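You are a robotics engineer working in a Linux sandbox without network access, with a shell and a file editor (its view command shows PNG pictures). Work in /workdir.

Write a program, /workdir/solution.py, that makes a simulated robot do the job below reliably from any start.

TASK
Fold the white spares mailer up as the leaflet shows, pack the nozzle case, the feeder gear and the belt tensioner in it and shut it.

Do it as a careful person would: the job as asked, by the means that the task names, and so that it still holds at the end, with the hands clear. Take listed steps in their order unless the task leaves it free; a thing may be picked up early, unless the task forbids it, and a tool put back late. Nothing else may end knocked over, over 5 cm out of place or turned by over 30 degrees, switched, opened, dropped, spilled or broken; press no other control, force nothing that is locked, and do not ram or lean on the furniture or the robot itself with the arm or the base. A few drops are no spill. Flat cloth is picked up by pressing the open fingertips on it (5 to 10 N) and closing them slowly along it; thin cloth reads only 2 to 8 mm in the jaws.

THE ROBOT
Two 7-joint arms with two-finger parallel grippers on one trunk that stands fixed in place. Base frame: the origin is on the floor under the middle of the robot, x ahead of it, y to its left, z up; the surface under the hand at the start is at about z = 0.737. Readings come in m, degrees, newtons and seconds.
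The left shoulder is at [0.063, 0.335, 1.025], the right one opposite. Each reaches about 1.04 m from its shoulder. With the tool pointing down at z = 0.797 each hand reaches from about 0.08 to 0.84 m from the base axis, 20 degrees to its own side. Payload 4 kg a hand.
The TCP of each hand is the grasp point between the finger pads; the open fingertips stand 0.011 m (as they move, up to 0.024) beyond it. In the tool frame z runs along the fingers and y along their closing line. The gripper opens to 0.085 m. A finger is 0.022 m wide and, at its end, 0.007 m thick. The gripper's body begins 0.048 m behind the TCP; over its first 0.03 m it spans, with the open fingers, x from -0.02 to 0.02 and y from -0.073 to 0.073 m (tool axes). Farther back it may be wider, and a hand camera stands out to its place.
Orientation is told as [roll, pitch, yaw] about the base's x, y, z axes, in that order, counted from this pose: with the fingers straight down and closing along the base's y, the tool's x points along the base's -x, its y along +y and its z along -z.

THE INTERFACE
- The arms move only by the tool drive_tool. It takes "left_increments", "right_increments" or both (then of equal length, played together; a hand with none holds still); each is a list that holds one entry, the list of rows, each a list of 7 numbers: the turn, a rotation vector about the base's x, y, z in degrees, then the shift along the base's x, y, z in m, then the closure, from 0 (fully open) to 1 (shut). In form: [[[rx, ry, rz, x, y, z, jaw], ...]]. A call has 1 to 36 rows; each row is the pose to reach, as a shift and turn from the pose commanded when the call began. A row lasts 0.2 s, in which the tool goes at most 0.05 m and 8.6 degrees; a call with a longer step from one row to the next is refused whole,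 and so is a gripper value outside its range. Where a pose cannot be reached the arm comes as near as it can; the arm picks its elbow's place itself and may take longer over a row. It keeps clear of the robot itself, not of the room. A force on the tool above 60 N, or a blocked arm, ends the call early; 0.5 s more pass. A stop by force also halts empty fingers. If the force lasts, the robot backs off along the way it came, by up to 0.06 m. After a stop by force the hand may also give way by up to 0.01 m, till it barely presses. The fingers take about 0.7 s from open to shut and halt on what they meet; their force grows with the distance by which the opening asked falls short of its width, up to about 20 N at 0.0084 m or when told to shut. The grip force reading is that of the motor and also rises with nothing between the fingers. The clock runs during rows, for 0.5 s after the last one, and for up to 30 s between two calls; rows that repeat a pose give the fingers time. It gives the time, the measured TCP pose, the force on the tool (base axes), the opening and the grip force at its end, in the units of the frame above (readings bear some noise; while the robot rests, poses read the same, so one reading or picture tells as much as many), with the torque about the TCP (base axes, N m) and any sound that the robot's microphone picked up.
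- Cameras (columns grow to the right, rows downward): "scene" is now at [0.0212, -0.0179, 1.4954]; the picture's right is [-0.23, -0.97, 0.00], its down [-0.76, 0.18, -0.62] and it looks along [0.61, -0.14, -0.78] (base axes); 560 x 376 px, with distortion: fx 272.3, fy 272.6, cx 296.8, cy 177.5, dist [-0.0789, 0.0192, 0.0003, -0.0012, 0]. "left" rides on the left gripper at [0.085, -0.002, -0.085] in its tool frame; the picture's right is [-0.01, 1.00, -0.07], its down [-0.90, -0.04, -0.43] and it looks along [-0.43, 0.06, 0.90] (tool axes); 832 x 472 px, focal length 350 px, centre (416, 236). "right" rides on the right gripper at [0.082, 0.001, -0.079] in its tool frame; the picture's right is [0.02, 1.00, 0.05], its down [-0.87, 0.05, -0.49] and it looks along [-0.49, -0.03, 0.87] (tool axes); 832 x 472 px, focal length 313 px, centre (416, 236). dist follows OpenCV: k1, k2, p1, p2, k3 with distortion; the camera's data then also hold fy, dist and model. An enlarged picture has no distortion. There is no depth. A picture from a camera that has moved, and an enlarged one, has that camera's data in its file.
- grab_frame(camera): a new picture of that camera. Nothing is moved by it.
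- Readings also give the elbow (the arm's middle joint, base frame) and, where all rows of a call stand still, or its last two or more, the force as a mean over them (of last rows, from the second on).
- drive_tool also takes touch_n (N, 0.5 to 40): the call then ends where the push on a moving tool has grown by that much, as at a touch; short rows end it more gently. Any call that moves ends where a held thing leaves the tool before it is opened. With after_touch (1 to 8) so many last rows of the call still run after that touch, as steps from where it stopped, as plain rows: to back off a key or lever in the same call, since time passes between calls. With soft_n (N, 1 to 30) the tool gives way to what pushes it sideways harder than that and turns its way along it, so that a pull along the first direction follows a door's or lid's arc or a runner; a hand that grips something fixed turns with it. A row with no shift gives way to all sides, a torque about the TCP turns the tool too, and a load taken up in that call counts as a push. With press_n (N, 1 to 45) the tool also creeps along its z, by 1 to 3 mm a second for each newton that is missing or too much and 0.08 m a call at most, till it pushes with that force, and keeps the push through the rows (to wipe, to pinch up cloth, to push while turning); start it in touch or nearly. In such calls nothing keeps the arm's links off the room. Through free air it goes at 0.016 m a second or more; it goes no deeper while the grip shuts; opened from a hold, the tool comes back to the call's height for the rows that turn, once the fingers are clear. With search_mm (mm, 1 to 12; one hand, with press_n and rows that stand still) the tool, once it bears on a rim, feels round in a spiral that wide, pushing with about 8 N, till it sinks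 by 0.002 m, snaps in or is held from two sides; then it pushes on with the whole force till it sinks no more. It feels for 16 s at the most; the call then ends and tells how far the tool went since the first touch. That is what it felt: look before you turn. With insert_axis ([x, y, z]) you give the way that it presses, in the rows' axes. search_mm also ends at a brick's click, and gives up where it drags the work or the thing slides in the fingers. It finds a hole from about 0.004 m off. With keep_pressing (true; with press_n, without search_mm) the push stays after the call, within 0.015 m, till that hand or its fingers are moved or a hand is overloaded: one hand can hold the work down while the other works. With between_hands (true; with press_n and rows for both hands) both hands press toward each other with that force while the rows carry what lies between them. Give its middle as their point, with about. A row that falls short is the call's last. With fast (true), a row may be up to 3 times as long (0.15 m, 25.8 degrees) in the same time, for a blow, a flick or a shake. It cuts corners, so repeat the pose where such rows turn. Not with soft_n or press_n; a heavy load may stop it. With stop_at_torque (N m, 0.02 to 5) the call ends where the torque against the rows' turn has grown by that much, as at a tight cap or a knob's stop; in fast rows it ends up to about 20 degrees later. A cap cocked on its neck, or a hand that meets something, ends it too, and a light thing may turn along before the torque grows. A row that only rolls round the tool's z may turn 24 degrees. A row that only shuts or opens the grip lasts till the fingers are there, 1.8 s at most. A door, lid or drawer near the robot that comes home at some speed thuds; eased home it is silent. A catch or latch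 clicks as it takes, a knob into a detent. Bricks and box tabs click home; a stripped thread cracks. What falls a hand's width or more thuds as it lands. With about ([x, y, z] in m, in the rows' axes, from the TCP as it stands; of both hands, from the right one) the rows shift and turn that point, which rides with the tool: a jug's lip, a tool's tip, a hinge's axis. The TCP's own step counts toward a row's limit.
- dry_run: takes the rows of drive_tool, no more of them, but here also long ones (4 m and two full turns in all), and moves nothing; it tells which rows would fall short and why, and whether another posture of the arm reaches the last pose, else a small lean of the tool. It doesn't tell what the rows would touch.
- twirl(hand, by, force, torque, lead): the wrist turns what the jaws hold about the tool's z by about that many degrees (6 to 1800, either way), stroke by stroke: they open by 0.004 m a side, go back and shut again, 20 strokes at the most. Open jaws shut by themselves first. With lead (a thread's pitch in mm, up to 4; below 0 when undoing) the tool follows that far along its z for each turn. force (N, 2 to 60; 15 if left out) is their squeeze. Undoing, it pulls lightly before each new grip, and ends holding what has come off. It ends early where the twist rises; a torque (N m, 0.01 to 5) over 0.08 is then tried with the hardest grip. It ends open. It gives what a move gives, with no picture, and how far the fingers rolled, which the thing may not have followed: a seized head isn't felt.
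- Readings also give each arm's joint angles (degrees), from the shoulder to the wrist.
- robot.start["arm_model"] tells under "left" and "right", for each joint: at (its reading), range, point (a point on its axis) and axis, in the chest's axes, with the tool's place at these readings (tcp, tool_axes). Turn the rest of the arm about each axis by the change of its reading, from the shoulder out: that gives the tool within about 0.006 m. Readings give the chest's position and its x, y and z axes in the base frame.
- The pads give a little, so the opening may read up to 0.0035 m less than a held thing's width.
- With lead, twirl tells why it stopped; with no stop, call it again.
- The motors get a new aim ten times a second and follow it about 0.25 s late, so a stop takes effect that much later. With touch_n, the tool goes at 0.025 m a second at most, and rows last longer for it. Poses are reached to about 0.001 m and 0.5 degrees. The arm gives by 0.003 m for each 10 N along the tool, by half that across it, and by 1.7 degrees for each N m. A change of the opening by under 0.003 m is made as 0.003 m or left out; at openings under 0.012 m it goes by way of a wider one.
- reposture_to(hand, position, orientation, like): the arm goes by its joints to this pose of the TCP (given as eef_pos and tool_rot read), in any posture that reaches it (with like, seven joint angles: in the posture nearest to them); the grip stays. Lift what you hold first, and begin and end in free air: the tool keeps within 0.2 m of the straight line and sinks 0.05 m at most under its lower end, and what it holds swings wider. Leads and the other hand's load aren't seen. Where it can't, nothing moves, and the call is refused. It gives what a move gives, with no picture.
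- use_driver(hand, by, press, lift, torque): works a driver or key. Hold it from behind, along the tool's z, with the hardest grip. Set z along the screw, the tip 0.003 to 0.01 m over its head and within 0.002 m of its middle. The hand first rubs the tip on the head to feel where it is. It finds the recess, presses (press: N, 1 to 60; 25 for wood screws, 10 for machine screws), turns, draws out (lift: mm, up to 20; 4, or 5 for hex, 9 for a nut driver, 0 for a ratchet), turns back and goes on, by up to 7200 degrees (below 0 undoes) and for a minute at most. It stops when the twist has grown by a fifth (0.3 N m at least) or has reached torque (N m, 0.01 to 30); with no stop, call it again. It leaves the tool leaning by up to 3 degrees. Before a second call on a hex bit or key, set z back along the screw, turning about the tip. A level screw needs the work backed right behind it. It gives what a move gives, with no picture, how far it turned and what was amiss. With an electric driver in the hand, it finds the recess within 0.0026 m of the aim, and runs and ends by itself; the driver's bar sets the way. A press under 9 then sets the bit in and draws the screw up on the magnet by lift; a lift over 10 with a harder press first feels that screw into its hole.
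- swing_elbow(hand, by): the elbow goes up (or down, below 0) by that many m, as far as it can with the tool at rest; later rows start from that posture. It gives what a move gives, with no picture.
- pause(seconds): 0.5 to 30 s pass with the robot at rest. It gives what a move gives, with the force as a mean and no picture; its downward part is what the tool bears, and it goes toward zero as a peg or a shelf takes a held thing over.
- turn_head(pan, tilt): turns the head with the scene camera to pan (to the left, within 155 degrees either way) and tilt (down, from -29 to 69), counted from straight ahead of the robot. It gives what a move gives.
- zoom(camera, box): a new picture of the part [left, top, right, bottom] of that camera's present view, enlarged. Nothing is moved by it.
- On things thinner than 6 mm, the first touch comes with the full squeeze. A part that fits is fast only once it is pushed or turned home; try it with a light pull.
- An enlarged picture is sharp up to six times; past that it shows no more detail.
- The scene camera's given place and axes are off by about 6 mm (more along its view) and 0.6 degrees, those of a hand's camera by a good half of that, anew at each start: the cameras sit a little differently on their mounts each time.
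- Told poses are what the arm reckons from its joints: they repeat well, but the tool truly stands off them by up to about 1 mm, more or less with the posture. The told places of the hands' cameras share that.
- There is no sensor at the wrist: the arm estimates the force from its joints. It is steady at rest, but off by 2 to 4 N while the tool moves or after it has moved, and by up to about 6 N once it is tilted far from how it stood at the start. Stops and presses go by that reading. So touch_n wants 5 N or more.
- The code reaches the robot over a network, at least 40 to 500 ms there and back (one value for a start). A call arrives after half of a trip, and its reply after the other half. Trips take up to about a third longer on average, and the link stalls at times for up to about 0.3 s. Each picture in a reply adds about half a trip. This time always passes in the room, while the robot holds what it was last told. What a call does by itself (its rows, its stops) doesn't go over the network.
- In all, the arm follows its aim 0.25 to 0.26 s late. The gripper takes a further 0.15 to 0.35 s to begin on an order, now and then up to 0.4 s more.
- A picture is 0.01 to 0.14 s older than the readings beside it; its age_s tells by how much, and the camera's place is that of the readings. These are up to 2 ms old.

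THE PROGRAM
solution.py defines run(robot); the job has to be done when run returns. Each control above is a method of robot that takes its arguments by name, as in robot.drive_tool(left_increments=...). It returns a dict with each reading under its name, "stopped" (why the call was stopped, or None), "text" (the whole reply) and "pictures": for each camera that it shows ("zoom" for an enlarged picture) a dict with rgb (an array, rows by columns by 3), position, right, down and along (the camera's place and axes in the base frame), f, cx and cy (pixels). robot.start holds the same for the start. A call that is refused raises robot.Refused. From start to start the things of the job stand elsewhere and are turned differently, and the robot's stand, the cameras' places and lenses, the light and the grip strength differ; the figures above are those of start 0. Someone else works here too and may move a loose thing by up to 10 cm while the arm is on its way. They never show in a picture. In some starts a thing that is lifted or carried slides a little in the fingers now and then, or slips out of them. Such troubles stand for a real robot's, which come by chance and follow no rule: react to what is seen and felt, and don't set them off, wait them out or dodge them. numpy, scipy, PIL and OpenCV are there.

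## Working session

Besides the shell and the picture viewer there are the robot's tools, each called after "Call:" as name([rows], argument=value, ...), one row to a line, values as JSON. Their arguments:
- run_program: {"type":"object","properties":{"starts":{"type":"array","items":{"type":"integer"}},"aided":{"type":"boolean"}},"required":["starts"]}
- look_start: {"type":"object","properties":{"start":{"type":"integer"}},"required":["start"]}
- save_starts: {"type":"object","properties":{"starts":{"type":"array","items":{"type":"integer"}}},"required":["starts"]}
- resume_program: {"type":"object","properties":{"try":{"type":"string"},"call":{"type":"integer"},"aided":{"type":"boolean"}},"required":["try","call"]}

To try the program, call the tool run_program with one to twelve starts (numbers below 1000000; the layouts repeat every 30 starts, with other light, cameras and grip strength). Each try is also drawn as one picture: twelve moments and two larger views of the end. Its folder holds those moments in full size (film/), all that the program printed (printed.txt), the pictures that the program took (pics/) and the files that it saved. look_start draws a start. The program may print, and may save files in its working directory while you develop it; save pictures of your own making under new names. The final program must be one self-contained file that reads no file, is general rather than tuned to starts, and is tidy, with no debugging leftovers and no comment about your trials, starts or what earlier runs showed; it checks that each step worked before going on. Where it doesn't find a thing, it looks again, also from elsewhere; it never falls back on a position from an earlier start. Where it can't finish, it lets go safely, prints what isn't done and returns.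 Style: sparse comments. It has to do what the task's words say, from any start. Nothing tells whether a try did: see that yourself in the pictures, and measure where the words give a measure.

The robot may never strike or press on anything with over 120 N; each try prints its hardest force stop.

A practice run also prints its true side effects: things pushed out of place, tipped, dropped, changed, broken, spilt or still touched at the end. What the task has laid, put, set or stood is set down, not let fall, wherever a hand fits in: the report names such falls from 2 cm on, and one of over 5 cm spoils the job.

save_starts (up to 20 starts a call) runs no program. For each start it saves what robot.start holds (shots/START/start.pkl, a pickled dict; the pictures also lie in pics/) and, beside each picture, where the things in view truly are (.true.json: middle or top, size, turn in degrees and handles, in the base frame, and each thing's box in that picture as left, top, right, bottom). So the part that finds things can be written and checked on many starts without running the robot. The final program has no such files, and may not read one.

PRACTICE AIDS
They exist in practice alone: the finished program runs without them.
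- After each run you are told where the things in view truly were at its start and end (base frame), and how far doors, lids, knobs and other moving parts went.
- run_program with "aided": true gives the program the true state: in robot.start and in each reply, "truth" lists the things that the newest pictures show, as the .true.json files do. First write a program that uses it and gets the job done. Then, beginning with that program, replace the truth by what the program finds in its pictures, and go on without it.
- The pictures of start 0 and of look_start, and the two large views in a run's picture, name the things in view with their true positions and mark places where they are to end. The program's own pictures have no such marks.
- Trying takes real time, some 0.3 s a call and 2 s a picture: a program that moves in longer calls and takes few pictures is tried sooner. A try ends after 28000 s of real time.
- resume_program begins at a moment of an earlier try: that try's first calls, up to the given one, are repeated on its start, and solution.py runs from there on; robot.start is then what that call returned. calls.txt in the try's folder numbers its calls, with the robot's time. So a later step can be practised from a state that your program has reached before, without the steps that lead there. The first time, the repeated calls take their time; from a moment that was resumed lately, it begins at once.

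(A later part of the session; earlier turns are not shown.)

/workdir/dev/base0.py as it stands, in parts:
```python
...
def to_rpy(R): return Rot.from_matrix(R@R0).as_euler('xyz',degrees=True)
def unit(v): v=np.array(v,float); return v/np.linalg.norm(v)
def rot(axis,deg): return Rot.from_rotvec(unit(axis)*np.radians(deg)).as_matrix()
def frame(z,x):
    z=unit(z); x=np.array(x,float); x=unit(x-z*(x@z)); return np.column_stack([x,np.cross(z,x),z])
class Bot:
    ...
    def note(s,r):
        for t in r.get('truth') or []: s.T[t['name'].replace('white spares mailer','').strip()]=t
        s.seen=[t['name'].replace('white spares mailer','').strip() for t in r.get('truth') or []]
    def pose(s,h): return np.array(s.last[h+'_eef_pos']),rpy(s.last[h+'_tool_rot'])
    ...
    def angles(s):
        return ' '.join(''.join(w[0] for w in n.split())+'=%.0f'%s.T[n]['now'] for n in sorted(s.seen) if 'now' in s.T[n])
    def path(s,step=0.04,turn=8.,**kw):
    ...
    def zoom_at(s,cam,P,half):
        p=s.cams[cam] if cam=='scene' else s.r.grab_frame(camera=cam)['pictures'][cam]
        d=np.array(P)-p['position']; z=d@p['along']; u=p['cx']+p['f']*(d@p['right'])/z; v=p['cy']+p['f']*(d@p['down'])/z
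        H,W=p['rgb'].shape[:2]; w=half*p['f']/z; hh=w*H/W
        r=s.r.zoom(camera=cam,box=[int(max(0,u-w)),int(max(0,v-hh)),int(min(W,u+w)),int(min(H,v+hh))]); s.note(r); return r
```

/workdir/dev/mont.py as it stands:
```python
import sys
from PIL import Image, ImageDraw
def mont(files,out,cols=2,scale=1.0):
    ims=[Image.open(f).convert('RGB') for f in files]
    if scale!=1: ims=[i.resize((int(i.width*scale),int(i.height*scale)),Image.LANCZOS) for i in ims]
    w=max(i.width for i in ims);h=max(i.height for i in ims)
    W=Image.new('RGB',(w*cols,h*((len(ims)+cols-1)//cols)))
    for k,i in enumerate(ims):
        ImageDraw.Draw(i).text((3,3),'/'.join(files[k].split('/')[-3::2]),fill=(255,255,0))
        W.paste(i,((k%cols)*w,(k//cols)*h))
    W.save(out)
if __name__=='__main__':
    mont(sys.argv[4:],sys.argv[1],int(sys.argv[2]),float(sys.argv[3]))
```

Call:
run_program(starts=[25], aided=true)

```text
start 25: the program ran to its end; ended at 18 s after 14 calls; force stops 0; side effects: none; picture: runs/004_start25/film.png
truly, at the start (base frame, m): white spares mailer middle [0.526, 0.091, 0.748], turned -91.0 degrees; nozzle case middle [0.496, -0.236, 0.755], turned 129.0 degrees; white spares mailer inside top [0.53, 0.091, 0.749], turned -91.0 degrees; feeder gear middle [0.718, -0.269, 0.754], turned 144.0 degrees; belt tensioner middle [0.628, 0.45, 0.755], turned 125.0 degrees; white spares mailer right inner wall middle [0.522, -0.112, 0.748], turned to -0.0 degrees (shut 90.0, open 0.0); white spares mailer right wall top middle [0.522, -0.075, 0.748], turned to -0.0 degrees (shut 90.0, open 0.0); white spares mailer left wall top middle [0.53, 0.257, 0.748], turned to -0.0 degrees (shut 90.0, open 0.0); white spares mailer left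 outer wall middle [0.529, 0.219, 0.748], turned to -0.0 degrees (shut 90.0, open 0.0); white spares mailer left inner wall middle [0.53, 0.294, 0.748], turned to -0.0 degrees (shut 90.0, open 0.0); white spares mailer right outer wall middle [0.523, -0.037, 0.748], turned to -0.0 degrees (shut 90.0, open 0.0); white spares mailer left front ear middle [0.444, 0.205, 0.748], turned to -0.0 degrees (shut 90.0, open 0.0); white spares mailer left back ear middle [0.613, 0.202, 0.748], turned to 0.0 degrees (shut 90.0, open 0.0); white spares mailer right front ear middle [0.439, -0.02, 0.748], turned to -0.0 degrees (shut 90.0, open 0.0); white spares mailer right back ear middle [0.608, -0.024, 0.748], turned to 0.0 degrees (shut 90.0, open 0.0); white spares mailer front wall middle [0.44, 0.093, 0.748], turned to -0.0 degrees (shut 90.0, open 0.0)
truly, at the end (base frame, m): white spares mailer middle [0.526, 0.091, 0.748], turned -91.0 degrees; nozzle case middle [0.496, -0.236, 0.755], turned 129.0 degrees; white spares mailer inside top [0.53, 0.091, 0.749], turned -91.0 degrees; feeder gear middle [0.718, -0.269, 0.754], turned 144.0 degrees; belt tensioner middle [0.628, 0.45, 0.755], turned 125.0 degrees; white spares mailer right inner wall middle [0.522, -0.112, 0.748], turned to -0.0 degrees (shut 90.0, open 0.0); white spares mailer right wall top middle [0.522, -0.075, 0.748], turned to -0.0 degrees (shut 90.0, open 0.0); white spares mailer right outer wall middle [0.523, -0.037, 0.748], turned to -0.0 degrees (shut 90.0, open 0.0); white spares mailer right front ear middle [0.439, -0.02, 0.748], turned to -0.0 degrees (shut 90.0, open 0.0); white spares mailer right back ear middle [0.608, -0.024, 0.748], turned to 0.0 degrees (shut 90.0, open 0.0);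 white spares mailer right lid wing middle [0.693, -0.02, 0.748], turned to 0.0 degrees (shut 90.0, open 0.0); white spares mailer front wall middle [0.44, 0.093, 0.748], turned to -0.0 degrees (shut 90.0, open 0.0); white spares mailer back wall middle [0.612, 0.089, 0.748], turned to -0.0 degrees (shut 90.0, open 0.0); white spares mailer left front ear middle [0.444, 0.205, 0.748], turned to -0.0 degrees (shut 90.0, open 0.0); white spares mailer lid middle [0.696, 0.087, 0.748], turned to -0.0 degrees (shut 90.0, open 0.0); white spares mailer left outer wall middle [0.529, 0.219, 0.748], turned to -0.0 degrees (shut 90.0, open 0.0)
truly, parts that move: white spares mailer right inner wall turns from 90 (shut) to 0 (open) degrees: -0 at the start, -0 to -0 on the way, -0 at the end; white spares mailer right wall top turns from 90 (shut) to 0 (open) degrees: -0 at the start, -0 to -0 on the way, -0 at the end; white spares mailer left wall top turns from 90 (shut) to 0 (open) degrees: -0 at the start, -0 to -0 on the way, -0 at the end; white spares mailer left outer wall turns from 90 (shut) to 0 (open) degrees: -0 at the start, -0 to -0 on the way, -0 at the end; white spares mailer left inner wall turns from 90 (shut) to 0 (open) degrees: -0 at the start, -0 to -0 on the way, -0 at the end; white spares mailer right outer wall turns from 90 (shut) to 0 (open) degrees: -0 at the start, -0 to -0 on the way, -0 at the end; white spares mailer left front ear turns from 90 (shut) to 0 (open) degrees: -0 at the start, -0 to -0 on the way, -0 at the end; white spares mailer left back ear turns from 90 (shut) to 0 (open) degrees: 0 at the start, 0 to 0 on the way, 0 at the end
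8
left_eef_pos: [0.3944, 0.1193, 1.0514]
left_tool_rot: [-9.7, -62.4, -77.2]
left_contact_force: [-0.6, -0.2, -1.6]
left_moment: [0.24, -0.05, 0.06]
left_width: 0.0851
left_grasp_force: 0.0
left_joint angles: [-37.8, 100.4, -141.1, 120.4, 68.4, 76.0, 175.7]
left_elbow: [0.377, 0.597, 0.9531]
right_eef_pos: [0.5011, -0.1526, 0.8872]
right_tool_rot: [-0.2, 0.0, 78.6]
right_contact_force: [0.2, -0.1, 0.1]
right_moment: [0.07, 0.22, -0.11]
right_width: 0.0047
right_grasp_force: 0.1
right_joint angles: [-11.3, 87.9, -117.7, 93.3, 86.2, 117.5, 175.2]
right_elbow: [0.469, -0.427, 1.0458]
right hand out of reach, approached as far as the arm can: row 14 (row 14: joint 6, 7 at its end (1 is at the shoulder); short by 0.008 m and 5.0 degrees)
left joints allow a turn about the tool's z of: [0.0, -360.0]
right joints allow a turn about the tool's z of: [360.0, 0.0]
chest position: [0.0001, -0.0, 1.0247]
chest axes: [[1.0, 0.0, 0.0], [0.0, 1.0, 0.0], [0.0, 0.0, 1.0]]
head pan, tilt: [13.1, 58.3]
.........................................................................................................................................................................................................................................................................................................................................................................................................................................................................................................................................................................................................................................................................................................................................................................................................................................................................................................................................................................................................................................................................................................................................................................................................................................................................................................................................................................................................................................................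...................................................................................................
```

```bash
cd /workdir && cut -c1-700 runs/004_start25/printed.txt | head -75; cat runs/004_start25/calls.txt; ls runs/004_start25/pics/*.png
```

```text
time_s: 1.8
left_eef_pos: [0.5562, 0.0905, 1.0172]
left_tool_rot: [0.2, 20.2, 0.1]
left_contact_force: [-0.6, 1.6, -0.3]
left_moment: [-0.1, -0.05, 0.09]
left_width: 0.0851
left_grasp_force: 0.0
left_joint angles: [10.4, 59.6, -56.2, 30.3, 34.0, 117.3, 139.9]
left_elbow: [0.4159, 0.2729, 1.2422]
right_eef_pos: [0.5173, -0.1663, 1.0106]
right_tool_rot: [0.1, -0.1, 0.0]
right_contact_force: [0.4, -0.3, -0.7]
right_moment: [0.11, 0.13, -0.03]
right_width: 0.0851
right_grasp_force: 0.1
right_joint angles: [-4.6, 31.2, -40.6, 78.8, 20.2, 77.2, 143.7]
right_elbow: [0.273, -0.354, 1.3871]
left joints allow a turn about the tool's z of: [30.0, -330.0]
chest position: [0.0001, -0.0, 1.0247]
chest axes: [[1.0, 0.0, 0.0], [0.0, 1.0, 0.0], [0.0, 0.0, 1.0]]
head pan, tilt: [13.1, 58.3]
['stopped', 'text', 'time_s', 'left_eef_pos', 'left_tool_rot', 'left_contact_force', 'left_moment', 'left_width', 'left_grasp_force', 'left_joint angles', 'left_elbow', 'right_eef_pos', 'right_tool_rot', 'right_contact_force', 'right_moment', 'right_width', 'right_grasp_force', 'right_joint angles', 'right_elbow', "left joints allow a turn about the tool's z of", 'chest position', 'chest axes', 'head pan, tilt', 'truth', 'pictures'] dict_keys([])
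taken
['stopped', 'text', 'taken', 'truth', 'pictures']
['', 'nozzle case', 'inside', 'feeder gear', 'belt tensioner', 'right inner wall', 'back wall', 'right wall top', 'right outer wall', 'front wall', 'left back ear', 'right back ear', 'left outer wall', 'lid', 'right front ear', 'left front ear']
['', 'nozzle case', 'inside', 'feeder gear', 'belt tensioner', 'back wall', 'lid', 'left back ear', 'right back ear', 'left lid wing', 'right lid wing', 'right inner wall', 'left outer wall', 'right outer wall', 'right wall top', 'front wall']
 {'name': 'white spares mailer', 'centre': [0.526, 0.091, 0.748], 'size': [0.186, 0.103, 0.003], 'yaw': -91.0, 'tilt': 0, 'foot_top_z': [0.746, 0.749]}
nozzle case {'name': 'nozzle case', 'centre': [0.496, -0.236, 0.755], 'size': [0.063, 0.041, 0.017], 'yaw': 129.0, 'tilt': 0, 'foot_top_z': [0.746, 0.763]}
inside {'name': 'white spares mailer inside', 'top': [0.53, 0.091, 0.749], 'size': [0.142, 0.076], 'yaw': -91.0}
feeder gear {'name': 'feeder gear', 'centre': [0.718, -0.269, 0.754], 'size': [0.042, 0.042, 0.016], 'yaw': 144.0, 'tilt': 0, 'foot_top_z': [0.746, 0.762]}
belt tensioner {'name': 'belt tensioner', 'centre': [0.628, 0.45, 0.755], 'size': [0.065, 0.028, 0.016], 'yaw': 125.0, 'tilt': 0, 'foot_top_z': [0.746, 0.763]}
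right inner wall {'name': 'white spares mailer right inner wall', 'centre': [0.522, -0.112, 0.748], 'handles': [[0.521, -0.138, 0.748]], 'moves': 'turns', 'axis': [-1.0, 0.02, 0.0], 'pivot': [0.522, -0.078, 0.748], 'now': -0.0, 'shut_open': [90.0, 0.0]}
right wall top {'name': 'white spares mailer right wall top', 'centre': [0.522, -0.075, 0.748], 'moves': 'turns', 'axis': [-1.0, 0.02, 0.0], 'pivot': [0.522, -0.071, 0.748], 'now': -0.0, 'shut_open': [90.0, 0.0]}
left wall top {'name': 'white spares mailer left wall top', 'centre': [0.53, 0.257, 0.748], 'moves': 'turns', 'axis': [1.0, -0.02, 0.0], 'pivot': [0.529, 0.253, 0.748], 'now': -0.0, 'shut_open': [90.0, 0.0]}
left outer wall {'name': 'white spares mailer left outer wall', 'centre': [0.529, 0.219, 0.748], 'moves': 'turns', 'axis': [1.0, -0.02, 0.0], 'pivot': [0.528, 0.184, 0.748], 'now': -0.0, 'shut_open': [90.0, 0.0]}
left inner wall {'name': 'white spares mailer left inner wall', 'centre': [0.53, 0.294, 0.748], 'handles': [[0.531, 0.32, 0.748]], 'moves': 'turns', 'axis': [1.0, -0.02, 0.0], 'pivot': [0.53, 0.26, 0.748], 'now': -0.0, 'shut_open': [90.0, 0.0]}
right outer wall {'name': 'white spares mailer right outer wall', 'centre': [0.523, -0.037, 0.748], 'moves': 'turns', 'axis': [-1.0, 0.02, 0.0], 'pivot': [0.524, -0.002, 0.748], 'now': -0.0, 'shut_open': [90.0, 0.0]}
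left front ear {'name': 'white spares mailer left front ear', 'centre': [0.444, 0.205, 0.748], 'handles': [[0.448, 0.222, 0.748]], 'moves': 'turns', 'axis': [1.0, -0.02, 0.0], 'pivot': [0.441, 0.183, 0.748], 'now': -0.0, 'shut_open': [90.0, 0.0]}
left back ear {'name': 'white spares mailer left back ear', 'centre': [0.613, 0.202, 0.748], 'handles': [[0.609, 0.218, 0.748]], 'moves': 'turns', 'axis': [1.0, -0.02, 0.0], 'pivot': [0.615, 0.179, 0.748], 'now': 0.0, 'shut_open': [90.0, 0.0]}
right front ear {'name': 'white spares mailer right front ear', 'centre': [0.439, -0.02, 0.748], 'handles': [[0.442, -0.037, 0.748]], 'moves': 'turns', 'axis': [-1.0, 0.02, 0.0], 'pivot': [0.437, 0.003, 0.748], 'now': -0.0, 'shut_open': [90.0, 0.0]}
right back ear {'name': 'white spares mailer right back ear', 'centre': [0.608, -0.024, 0.748], 'handles': [[0.604, -0.04, 0.748]], 'moves': 'turns', 'axis': [-1.0, 0.02, 0.0], 'pivot': [0.611, -0.001, 0.748], 'now': 0.0, 'shut_open': [90.0, 0.0]}
front wall {'name': 'white spares mailer front wall', 'centre': [0.44, 0.093, 0.748], 'moves': 'turns', 'axis': [0.02, 1.0, 0.0], 'pivot': [0.474, 0.092, 0.748], 'now': -0.0, 'shut_open': [90.0, 0.0]}
back wall {'name': 'white spares mailer back wall', 'centre': [0.612, 0.089, 0.748], 'moves': 'turns', 'axis': [-0.02, -1.0, 0.0], 'pivot': [0.577, 0.09, 0.748], 'now': -0.0, 'shut_open': [90.0, 0.0]}
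lid {'name': 'white spares mailer lid', 'centre': [0.696, 0.087, 0.748], 'moves': 'turns', 'axis': [-0.02, -1.0, 0.0], 'pivot': [0.646, 0.088, 0.748], 'now': -0.0, 'shut_open': [90.0, 0.0]}
left lid wing {'name': 'white spares mailer left lid wing', 'centre': [0.698, 0.194, 0.748], 'handles': [[0.708, 0.221, 0.748]], 'moves': 'turns', 'axis': [1.0, -0.02, 0.0], 'pivot': [0.696, 0.169, 0.748], 'now': 0.0, 'shut_open': [90.0, 0.0]}
right lid wing {'name': 'white spares mailer right lid wing', 'centre': [0.693, -0.02, 0.748], 'handles': [[0.702, -0.047, 0.748]], 'moves': 'turns', 'axis': [-1.0, 0.02, 0.0], 'pivot': [0.693, 0.005, 0.748], 'now': 0.0, 'shut_open': [90.0, 0.0]}
{'stopped': None, 'text': 'right hand would fall short: row 1, 2 (row 1: joint 4 at its end (1 is at the shoulder); short by 0.302 m and 0.0 degrees; no clear posture reaches the last pose from here)', 'right hand would fall short': 'row 1, 2 (row 1: joint 4 at its end (1 is at the shoulder); short by 0.302 m and 0.0 degrees; no clear posture reaches the last pose from here)', 'truth': [{'name': 'white spares mailer', 'centre': [0.526, 0.091, 0.748], 'size': [0.186, 0.103, 0.003], 'yaw': -91.0, 'tilt': 0, 'foot_top_z': [0.746, 0.749]}, {'name': 'nozzle case', 'centre': [0.496, -0.236, 0.755], 'size': [0.063, 0.041, 0.017], 'yaw': 129.0, 'tilt': 0, 'foot_top_z': [0.746, 0.763]}, {'name': 'whi
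time_s: 15.8
left_eef_pos: [0.3944, 0.1193, 1.0514]
left_tool_rot: [-9.7, -62.4, -77.2]
left_contact_force: [-0.6, -0.2, -1.6]
left_moment: [0.24, -0.05, 0.06]
left_width: 0.0851
left_grasp_force: 0.0
left_joint angles: [-37.8, 100.4, -141.1, 120.4, 68.4, 76.0, 175.7]
left_elbow: [0.377, 0.597, 0.9531]
right_eef_pos: [0.5011, -0.1526, 0.8872]
right_tool_rot: [-0.2, 0.0, 78.6]
right_contact_force: [0.2, -0.1, 0.1]
right_moment: [0.07, 0.22, -0.11]
right_width: 0.0047
right_grasp_force: 0.1
right_joint angles: [-11.3, 87.9, -117.7, 93.3, 86.2, 117.5, 175.2]
right_elbow: [0.469, -0.427, 1.0458]
right hand out of reach, approached as far as the arm can: row 14 (row 14: joint 6, 7 at its end (1 is at the shoulder); short by 0.008 m and 5.0 degrees)
left joints allow a turn about the tool's z of: [0.0, -360.0]
right joints allow a turn about the tool's z of: [360.0, 0.0]
chest position: [0.0001, -0.0, 1.0247]
chest axes: [[1.0, 0.0, 0.0], [0.0, 1.0, 0.0], [0.0, 0.0, 1.0]]
head pan, tilt: [13.1, 58.3]
............................................................................................................................................................................................................................................................................................................................................................................................................................................................................................................................................................................................................................................................................................................................
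1 1.8 s drive_tool
2 2.3 s grab_frame
3 3.1 s zoom
4 3.7 s zoom
5 4.5 s zoom
6 5.3 s zoom
7 6.0 s zoom
8 6.8 s zoom
9 10.2 s drive_tool
10 10.6 s grab_frame
11 11.3 s dry_run
12 15.8 s drive_tool
13 16.3 s grab_frame
14 17.1 s grab_frame
runs/004_start25/pics/000_left.png
runs/004_start25/pics/000_right.png
runs/004_start25/pics/000_scene.png
runs/004_start25/pics/002_left.png
runs/004_start25/pics/003_zoom.png
runs/004_start25/pics/004_zoom.png
runs/004_start25/pics/005_zoom.png
runs/004_start25/pics/006_zoom.png
runs/004_start25/pics/008_zoom.png
runs/004_start25/pics/009_zoom.png
runs/004_start25/pics/011_left.png
runs/004_start25/pics/016_left.png
runs/004_start25/pics/017_scene.png
```

View /workdir/runs/004_start25/film.png

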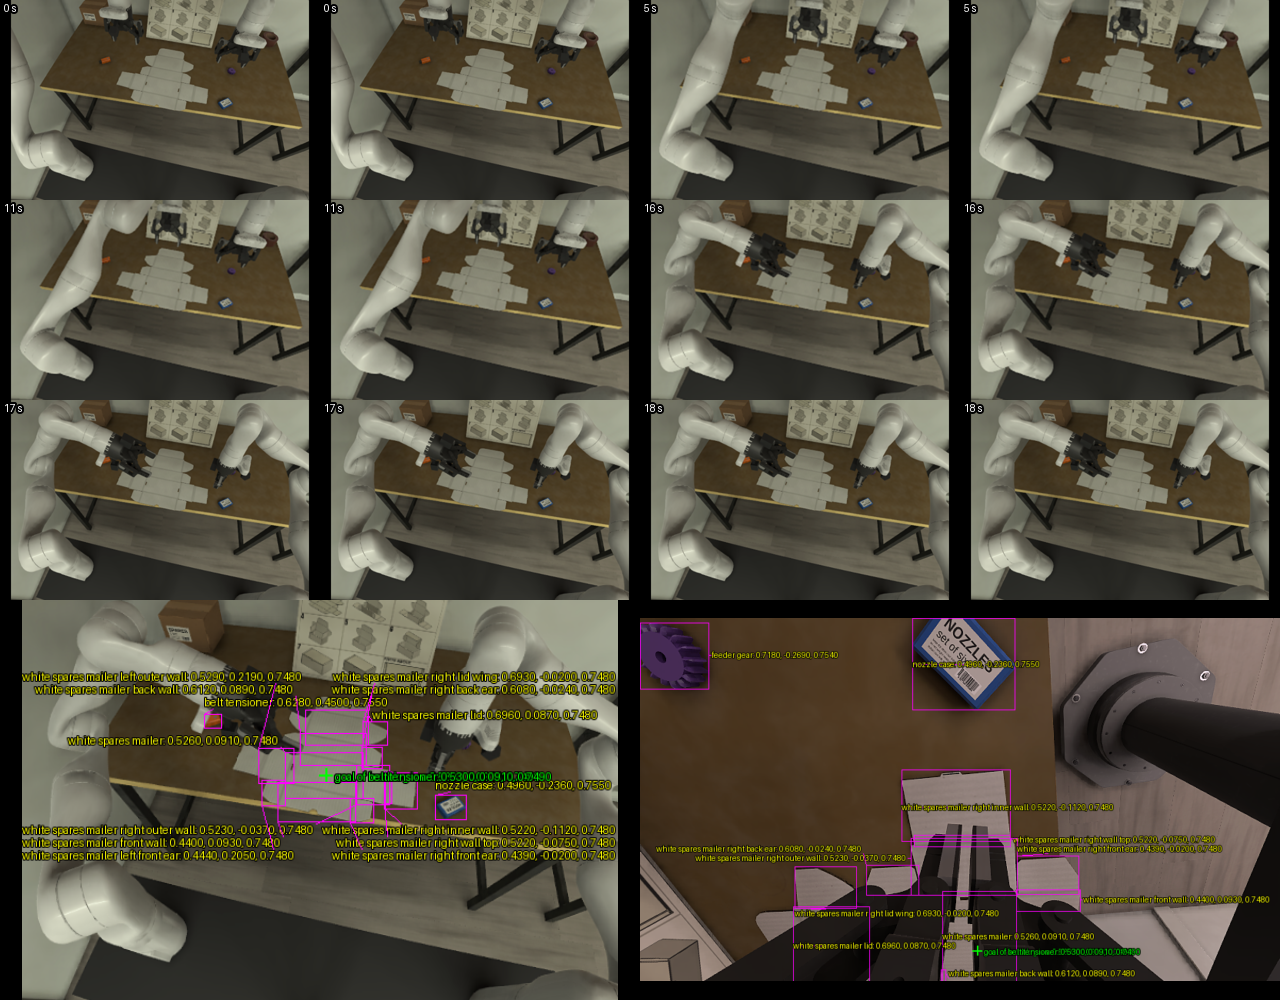

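```bash
cd /workdir && cat > dev/vis.py <<'E'
import json,numpy as np,cv2
from PIL import Image
def load(f):
    f=f.replace('.png','').replace('.json','')
    p={k:(np.array(v) if isinstance(v,list) else v) for k,v in json.load(open(f+'.json')).items()}
    p['rgb']=np.array(Image.open(f+'.png').convert('RGB')); return p
def project(p,P):
    d=np.asarray(P,float)-p['position']; z=d@p['along']; x=d@p['right']/z; y=d@p['down']/z
    if p.get('dist') is not None:
        k1,k2,p1,p2,k3=p['dist']; r=x*x+y*y; g=1+r*(k1+r*(k2+r*k3))
        x,y=x*g+2*p1*x*y+p2*(r+2*x*x),y*g+p1*(r+2*y*y)+2*p2*x*y
    return np.stack([p['cx']+p['f']*x,p['cy']+p.get('fy',p['f'])*y],-1)
def ortho(p,c,yaw,xr,yr,res,off=0.5):
    a=np.radians(yaw); X=np.array([np.cos(a),np.sin(a),0]); Y=np.array([-np.sin(a),np.cos(a),0])
    xs=np.arange(xr[0],xr[1],res); ys=np.arange(yr[1],yr[0],-res)
    P=np.array(c)+xs[None,:,None]*X+ys[:,None,None]*Y
    uv=(project(p,P)-off).astype(np.float32)
    return cv2.remap(p['rgb'],uv[...,0],uv[...,1],cv2.INTER_LINEAR)
E
python3 - <<'E'
import sys; sys.path.insert(0,'/workdir/dev')
from vis import *
import glob
acc=None
for f in sorted(glob.glob('runs/004_start25/pics/*zoom.png')):
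    o=ortho(load(f),[0.526,0.091,0.749],-91.2,(-0.25,0.25),(-0.14,0.31),1/3000)
    m=cv2.erode((o.sum(2)>0).astype(np.uint8),np.ones((5,5)))>0
    if acc is None: acc=o*0
    acc[m]=o[m]
Image.fromarray(acc).save('dev/m.png')
E
python3 dev/mont.py dev/m2.png 2 1 runs/004_start25/pics/{002_left,011_left,016_left,017_scene}.png
```

```text
(no output)
```

View /workdir/dev/m.png

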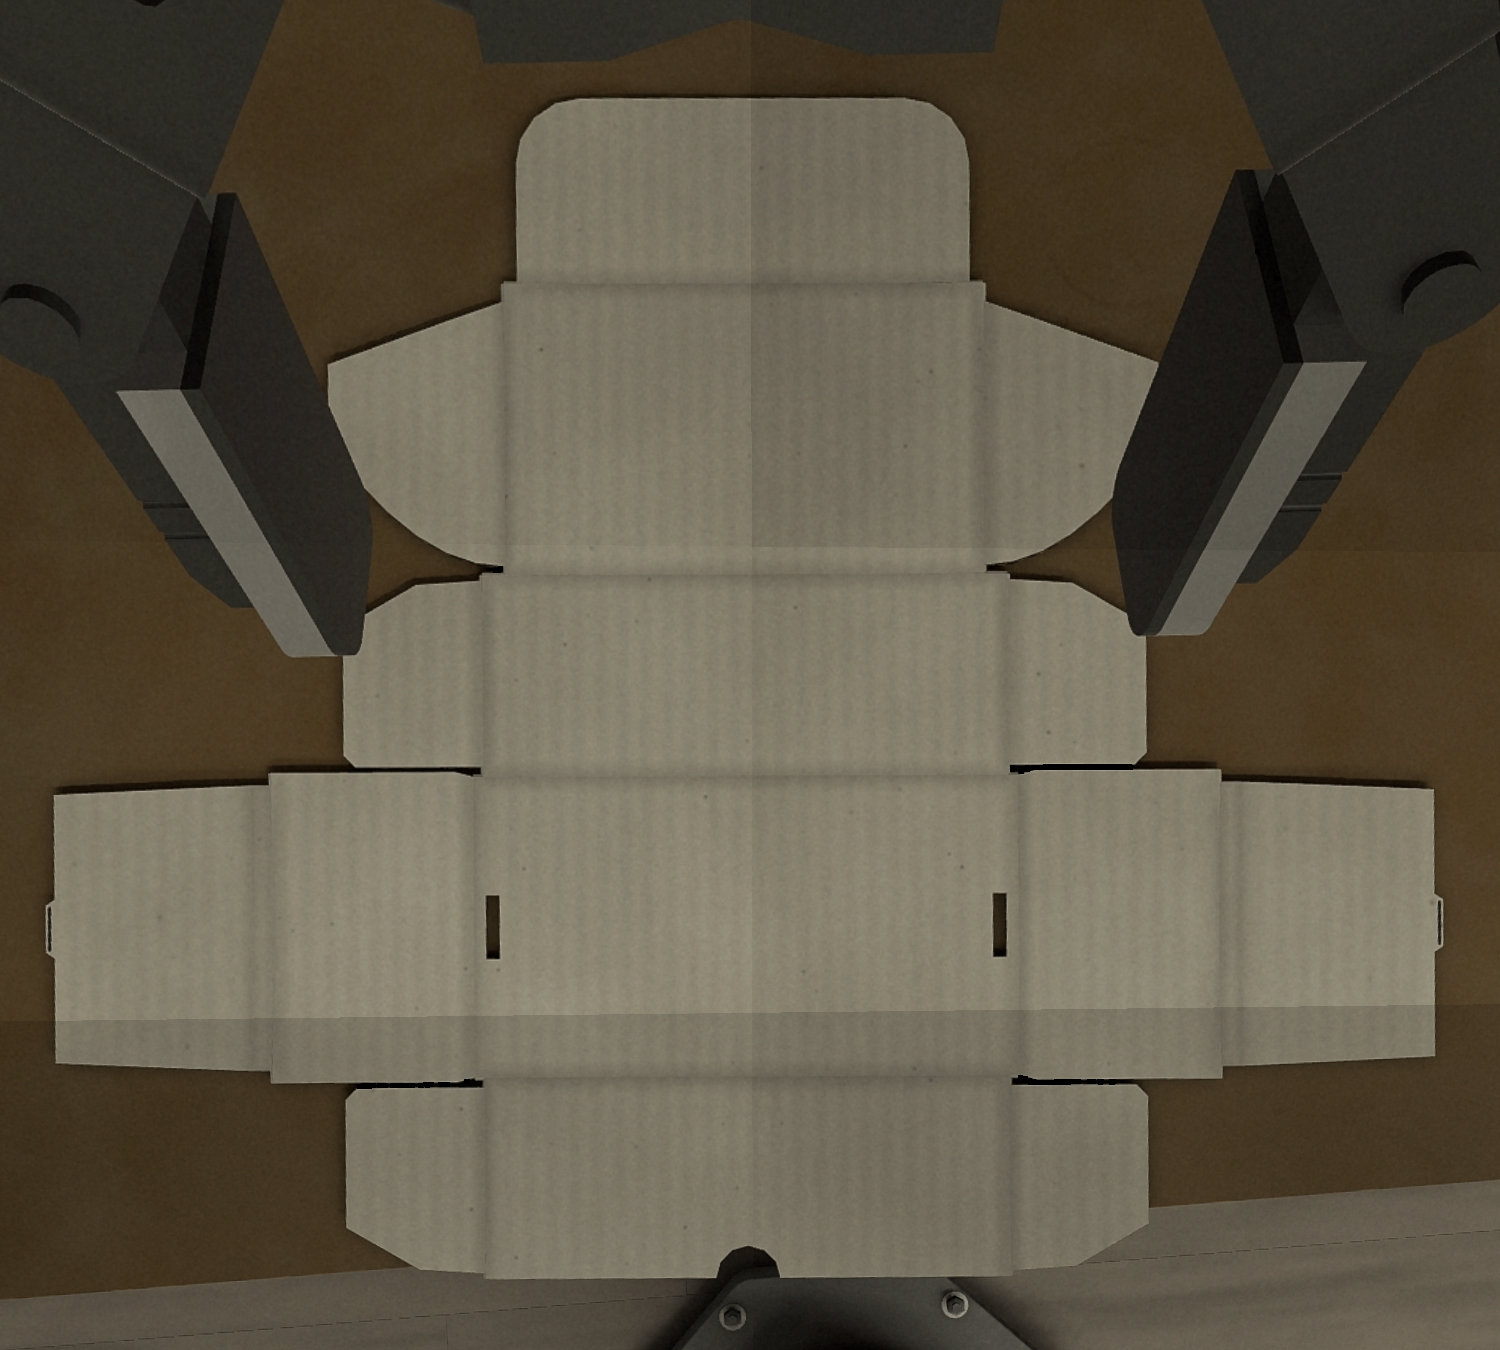

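View /workdir/dev/m2.png

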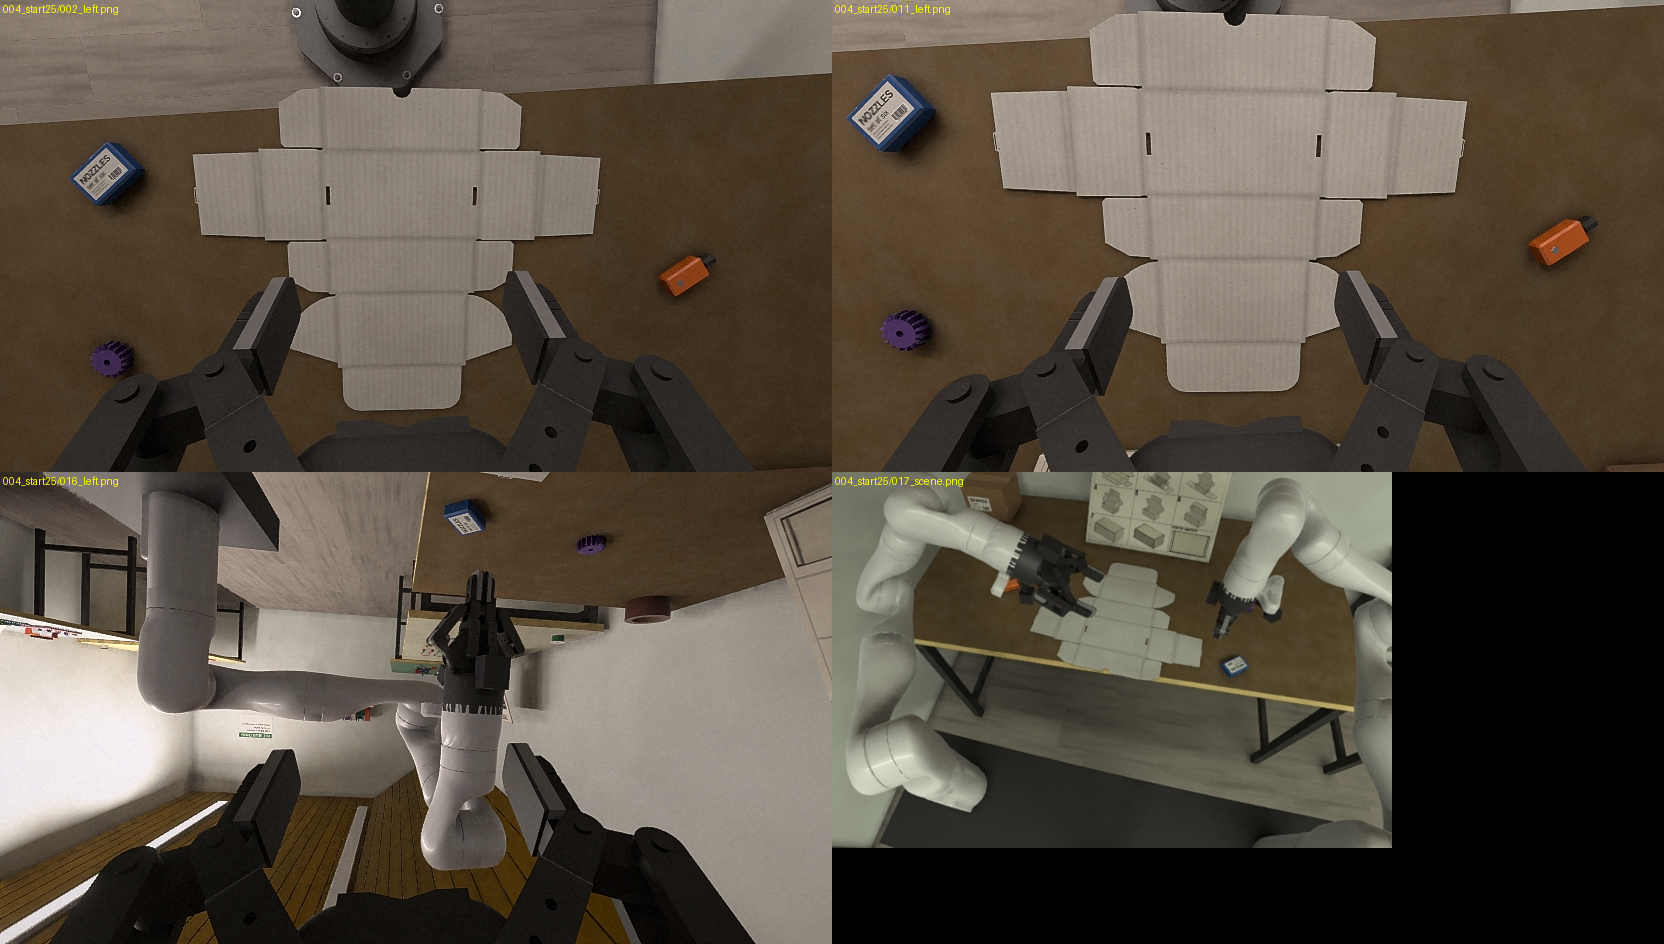

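```bash
cd /workdir
cat >> dev/base0.py <<'E'
class Arm:
    def __init__(s,start,h):
        m=start['arm_model'][h]; C=np.array(start['chest axes']).T; o=np.array(start['chest position'])
        s.at=np.array(m['at']); s.lim=np.array(m['range']); s.pt=np.array(m['point'])@C.T+o
        s.ax=np.array([unit(a) for a in m['axis']])@C.T; s.tcp=C@m['tcp']+o; s.R=C@np.array(m['tool_axes']).T; s.h=h
    def fk(s,q):
        R=np.eye(3); t=np.zeros(3); P=[];A=[]
        Q=Rot.from_rotvec(s.ax*np.radians(np.array(q)-s.at)[:,None]).as_matrix()
        for i in range(7):
            P.append(R@s.pt[i]+t); A.append(R@s.ax[i]); t=t+R@(s.pt[i]-Q[i]@s.pt[i]); R=R@Q[i]
        return R@s.tcp+t,R@s.R,np.array(P),np.array(A)
    def ik(s,p,R,q=None,it=60):
        rest=np.array([0,40,0,75,0,60,0.]); W=np.array([0,0.2,1,0.2,0.5,0.5,0.1])
        if q is None:
            az=np.degrees(np.arctan2(*(p-0.31*R[:,2]-s.pt[0])[1::-1])); q=rest.copy(); q[0]=az*s.ax[0][2]
            _,Q,_,A=s.fk(q); q[6]=np.degrees(np.arctan2(np.cross(Q[:,0],R[:,0])@A[6],Q[:,0]@R[:,0]))
        q=np.array(q,float)
        for k in range(it):
            t,Q,P,A=s.fk(q); e=np.r_[p-t,0.3*Rot.from_matrix(R@Q.T).as_rotvec()]
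            J=np.vstack([np.cross(A,t-P).T,0.3*A.T]); Ji=J.T@np.linalg.inv(J@J.T+1e-4*np.eye(6))
            d=np.degrees(Ji@e)
            if k<it-8: d+=(np.eye(7)-Ji@J)@(0.3*W*(rest-q))
            q=q+d*min(1,15/np.abs(d).max()); q[6]=(q[6]+180)%360-180; q=np.clip(q,s.lim[:,0]-[0,0,0,0,0,0,5],s.lim[:,1]+[0,0,0,0,0,0,5])
        return q,np.linalg.norm(e)
TIP=0.024
class Exp(Bot):
    def __init__(s,robot,table=None):
        super().__init__(robot); s.table=table
        if 'arm_model' in robot.start: s.arm={h:Arm(robot.start,h) for h in('left','right')}
        if '' not in s.T: s.note(robot.grab_frame(camera='scene'))
        s.locate()
    def locate(s):
        m=s.T['']; s.O=np.array([*m['centre'][:2],s.table]); s.M=rot([0,0,1],m['yaw'])
    def W(s,p): return s.O+s.M@(np.array(p,float)/1000)
    def L(s,p): return s.M.T@(np.array(p)-s.O)*1000
    def ori(s,cam,lean=0,toward=0):
        "camera side azimuth and lean of the hand's body toward an azimuth, in the mailer's frame"
        a=np.radians(toward); c=np.radians(cam)
        return rot([-np.sin(a),np.cos(a),0],lean)@frame([0,0,-1],[np.cos(c),np.sin(c),0])
    def w(s,tip,Q,jaw=None,off=(0,0,0)):
        R=s.M@Q; return (s.W(tip)-R@(np.array([0,0,TIP])+np.array(off)/1000),R,jaw)
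    def tip(s,h):
        p,R=s.pose(h); return s.L(p+R[:,2]*TIP)
    def mv(s,h,pts,Q,jaw=None,off=(0,0,0),**kw):
        if np.ndim(pts)==1: pts=[pts]
        return s.path(**{h:[s.w(p,Q,jaw,off) for p in pts]},**kw)
    def post(s,h,tip,Q):
        p,R,_=s.w(tip,Q); q,e=s.arm[h].ik(p,R)
        r=s.r.reposture_to(hand=h,position=list(map(float,p)),orientation=list(map(float,to_rpy(R))),like=list(map(float,q)))
        s.last={**s.last,**r}; s.note(r); s.cmd[h]=(p,R); print('post',h,np.round(q),round(e,4),r[h+'_joint angles'])
    def say(s,tag,h):
        l=s.last; m=s.T['']; extra=[x for x in l['text'].split('\n') if not x.startswith(('time_s','left_','right_','chest','head','left joints','right joints'))]
        print(tag,'t=%.0f'%l['time_s'],h[0],np.round(s.tip(h),1),'F',np.round(s.M.T@l[h+'_contact_force'],1),'|',np.round(s.L(m['centre'])),m['yaw'],m['tilt'],s.angles(),*extra)
    def snap(s,half=0.25,z=50):
        if not hasattr(s,'cams'): s.cams=s.r.grab_frame(camera='scene')['pictures']
        s.zoom_at('scene',s.W([0,30,z]),half)
    def hold(s,h,n=2): return s.path(**{h:[(None,None,None)]*n})
E
cat > dev/e2.py <<'E'
def run(robot):
    b=Exp(robot,0.7463)
    QL=b.ori(180,25,135); QR=b.ori(0,10,-90)
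    b.post('left',[-50,20,150],QL); b.post('right',[60,-140,150],QR)
    b.path(left=[(None,None,1.)],right=[(None,None,1.)])
    b.mv('right',[60,0,20],b.ori(0)); b.say('above','right')
    b.mv('right',[60,0,-10],b.ori(0),touch_n=6,step=0.002); b.say('touch','right'); b.hold('right'); b.say('rest','right')
    b.mv('right',[[60,0,30],[60,-140,30],[60,-140,-3]],QR)
    b.mv('left',[-50,20,20],QL)
    b.mv('left',[-50,20,-5],QL,touch_n=12,step=0.002); b.say('touch','left'); b.hold('left'); b.say('rest','left')
    b.snap()
    def arc(a,r=58,d=9): a=np.radians(a); return [60,-51.5-r*np.cos(a)-d*np.sin(a),1.5+r*np.sin(a)]
    b.mv('right',[[60,-140,30]],QR)
    # side wall by its edge
    Q=b.ori(90,10,0)
    b.mv('right',[[250,28,30],[250,28,10]],Q)
    b.mv('right',[250,28,-10],Q,touch_n=6,step=0.002); b.say('table','right'); z=b.tip('right')[2]+0.5
    for x in (248,244,242,241,240,239):
        b.mv('right',[x,28,z],Q); b.say('in %d'%x,'right')
    for a in (2,4,7,10,15,20,30,45,60):
        t=np.radians(a); b.mv('right',[93+7+139*np.cos(t),28,z+139*np.sin(t)],Q,step=0.005); b.say('arc %d'%a,'right')
    b.snap()
    for a in (70,90,110,130):
        t=np.radians(a); p=np.array([93+7+110*np.cos(t),28,z+110*np.sin(t)]); b.mv('right',p,Q,step=0.01); b.say('arc %d'%a,'right')
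        b.mv('right',[250,28,110],Q,step=0.02); b.say('  free','right')
        b.hold('right',10); b.say('  2s','right')
    b.snap()
    print('.'*1500)
E
cat dev/base0.py dev/e2.py > solution.py
```

```text
(no output)
```

Call:
run_program(starts=[25], aided=true)

```text
start 25: the program ran to its end; ended at 120 s after 44 calls; force stops 0; side effects: spares is still touched; picture: runs/005_start25/film.png
truly, at the start (base frame, m): white spares mailer middle [0.526, 0.091, 0.748], turned -91.0 degrees; nozzle case middle [0.496, -0.236, 0.755], turned 129.0 degrees; white spares mailer inside top [0.53, 0.091, 0.749], turned -91.0 degrees; feeder gear middle [0.718, -0.269, 0.754], turned 144.0 degrees; belt tensioner middle [0.628, 0.45, 0.755], turned 125.0 degrees; white spares mailer right inner wall middle [0.522, -0.112, 0.748], turned to -0.0 degrees (shut 90.0, open 0.0); white spares mailer right wall top middle [0.522, -0.075, 0.748], turned to -0.0 degrees (shut 90.0, open 0.0); white spares mailer left wall top middle [0.53, 0.257, 0.748], turned to -0.0 degrees (shut 90.0, open 0.0); white spares mailer left outer wall middle [0.529, 0.219, 0.748], turned to -0.0 degrees (shut 90.0, open 0.0); white spares mailer left inner wall middle [0.53, 0.294, 0.748], turned to -0.0 degrees (shut 90.0, open 0.0); white spares mailer right outer wall middle [0.523, -0.037, 0.748], turned to -0.0 degrees (shut 90.0, open 0.0); white spares mailer left front ear middle [0.444, 0.205, 0.748], turned to -0.0 degrees (shut 90.0, open 0.0); white spares mailer left back ear middle [0.613, 0.202, 0.748], turned to 0.0 degrees (shut 90.0, open 0.0); white spares mailer right front ear middle [0.439, -0.02, 0.748], turned to -0.0 degrees (shut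 90.0, open 0.0); white spares mailer right back ear middle [0.608, -0.024, 0.748], turned to 0.0 degrees (shut 90.0, open 0.0); white spares mailer front wall middle [0.44, 0.093, 0.748], turned to -0.0 degrees (shut 90.0, open 0.0)
truly, at the end (base frame, m): white spares mailer middle [0.526, 0.091, 0.748], turned -91.0 degrees; nozzle case middle [0.496, -0.236, 0.755], turned 129.0 degrees; white spares mailer inside top [0.53, 0.091, 0.749], turned -91.0 degrees; feeder gear middle [0.718, -0.269, 0.754], turned 144.0 degrees; belt tensioner middle [0.628, 0.45, 0.755], turned 125.0 degrees; white spares mailer left outer wall middle [0.529, 0.219, 0.748], turned to -0.0 degrees (shut 90.0, open 0.0); white spares mailer left back ear middle [0.613, 0.202, 0.748], turned to 0.0 degrees (shut 90.0, open 0.0); white spares mailer back wall middle [0.612, 0.089, 0.748], turned to -0.0 degrees (shut 90.0, open 0.0); white spares mailer left wall top middle [0.53, 0.257, 0.748], turned to -0.0 degrees (shut 90.0, open 0.0); white spares mailer left front ear middle [0.444, 0.205, 0.748], turned to -0.0 degrees (shut 90.0, open 0.0); white spares mailer front wall middle [0.44, 0.093, 0.748], turned to -0.0 degrees (shut 90.0, open 0.0); white spares mailer right inner wall middle [0.522, -0.112, 0.748], turned to 0.0 degrees (shut 90.0, open 0.0); white spares mailer left inner wall middle [0.53, 0.294, 0.748], turned to 0.0 degrees (shut 90.0, open 0.0); white spares mailer left lid wing middle [0.698, 0.194, 0.748], turned to 0.0 degrees (shut 90.0, open 0.0); white spares mailer lid middle [0.696, 0.087, 0.748], turned to 0.0 degrees (shut 90.0, open 0.0); white spares mailer right wall top middle [0.522, -0.075, 0.748], turned to -0.0 degrees (shut 90.0, open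 0.0)
truly, parts that move: white spares mailer right inner wall turns from 90 (shut) to 0 (open) degrees: -0 at the start, -0 to -0 on the way, 0 at the end; white spares mailer right wall top turns from 90 (shut) to 0 (open) degrees: -0 at the start, -0 to -0 on the way, -0 at the end; white spares mailer left wall top turns from 90 (shut) to 0 (open) degrees: -0 at the start, -0 to -0 on the way, -0 at the end; white spares mailer left outer wall turns from 90 (shut) to 0 (open) degrees: -0 at the start, -0 to -0 on the way, -0 at the end; white spares mailer left inner wall turns from 90 (shut) to 0 (open) degrees: -0 at the start, -0 to -0 on the way, 0 at the end; white spares mailer right outer wall turns from 90 (shut) to 0 (open) degrees: -0 at the start, -0 to -0 on the way, 0 at the end; white spares mailer left front ear turns from 90 (shut) to 0 (open) degrees: -0 at the start, -0 to -0 on the way, -0 at the end; white spares mailer left back ear turns from 90 (shut) to 0 (open) degrees: 0 at the start, 0 to 0 on the way, 0 at the end
 rwt=-0
  2s t=96 r [249.8  28.1 109.8] F [-0.4 -0.5 -0.6] | [0. 0. 2.] -91.0 0 bw=-0 fw=-0 lbe=0 lfe=-0 liw=0 llw=0 low=-0 lwt=-0 l=0 riw=0 rwt=-0
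arc 110 t=101 r [ 62.   28.3 104.3] F [ 1.9  1.1 -0.9] | [0. 0. 2.] -91.0 0 bw=-0 fw=-0 lbe=0 lfe=-0 liw=0 llw=0 low=-0 lwt=-0 l=0 rbe=0 row=0
  free t=104 r [249.7  27.3 110.9] F [ 1.3 -0.5 -1. ] | [0. 0. 2.] -91.0 0 bw=-0 fw=-0 lbe=0 lfe=-0 liw=0 llw=0 low=-0 lwt=-0 l=0 riw=0 rwt=-0
  2s t=107 r [249.7  27.5 110.5] F [ 1.6 -0.6 -1.2] | [0. 0. 2.] -91.0 0 bw=-0 fw=-0 lbe=0 lfe=-0 liw=0 llw=0 low=-0 lwt=-0 l=0 riw=0 rwt=-0
arc 130 t=112 r [28.6 27.5 85.5] F [ 0.1  1.2 -1.7] | [0. 0. 2.] -91.0 0 bw=-0 fw=-0 lbe=0 lfe=-0 liw=0 llw=0 low=-0 lwt=-0 l=0 rbe=0 row=0
  free t=116 r [250.1  28.3 110. ] F [ 0.5  0.9 -0.3] | [0. 0. 2.] -91.0 0 bw=-0 fw=-0 lbe=0 lfe=-0 liw=0 llw=0 low=-0 lwt=-0 l=0 riw=0 rwt=-0
  2s t=119 r [249.7  28.3 109.8] F [ 0.3  1.2 -0.2] | [0. 0. 2.] -91.0 0 bw=-0 fw=-0 lbe=0 lfe=-0 liw=0 llw=0 low=-0 lwt=-0 l=0 riw=0 rwt=-0
............................................................................................................................................................................................................................................................................................................................................................................................................................................................................................................................................................................................................................................................................................................................................................................................................................................................................................................................................................................................................................................................................................................................................................................................................................................................................................................................................................................................................................................................................................................................................................
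```

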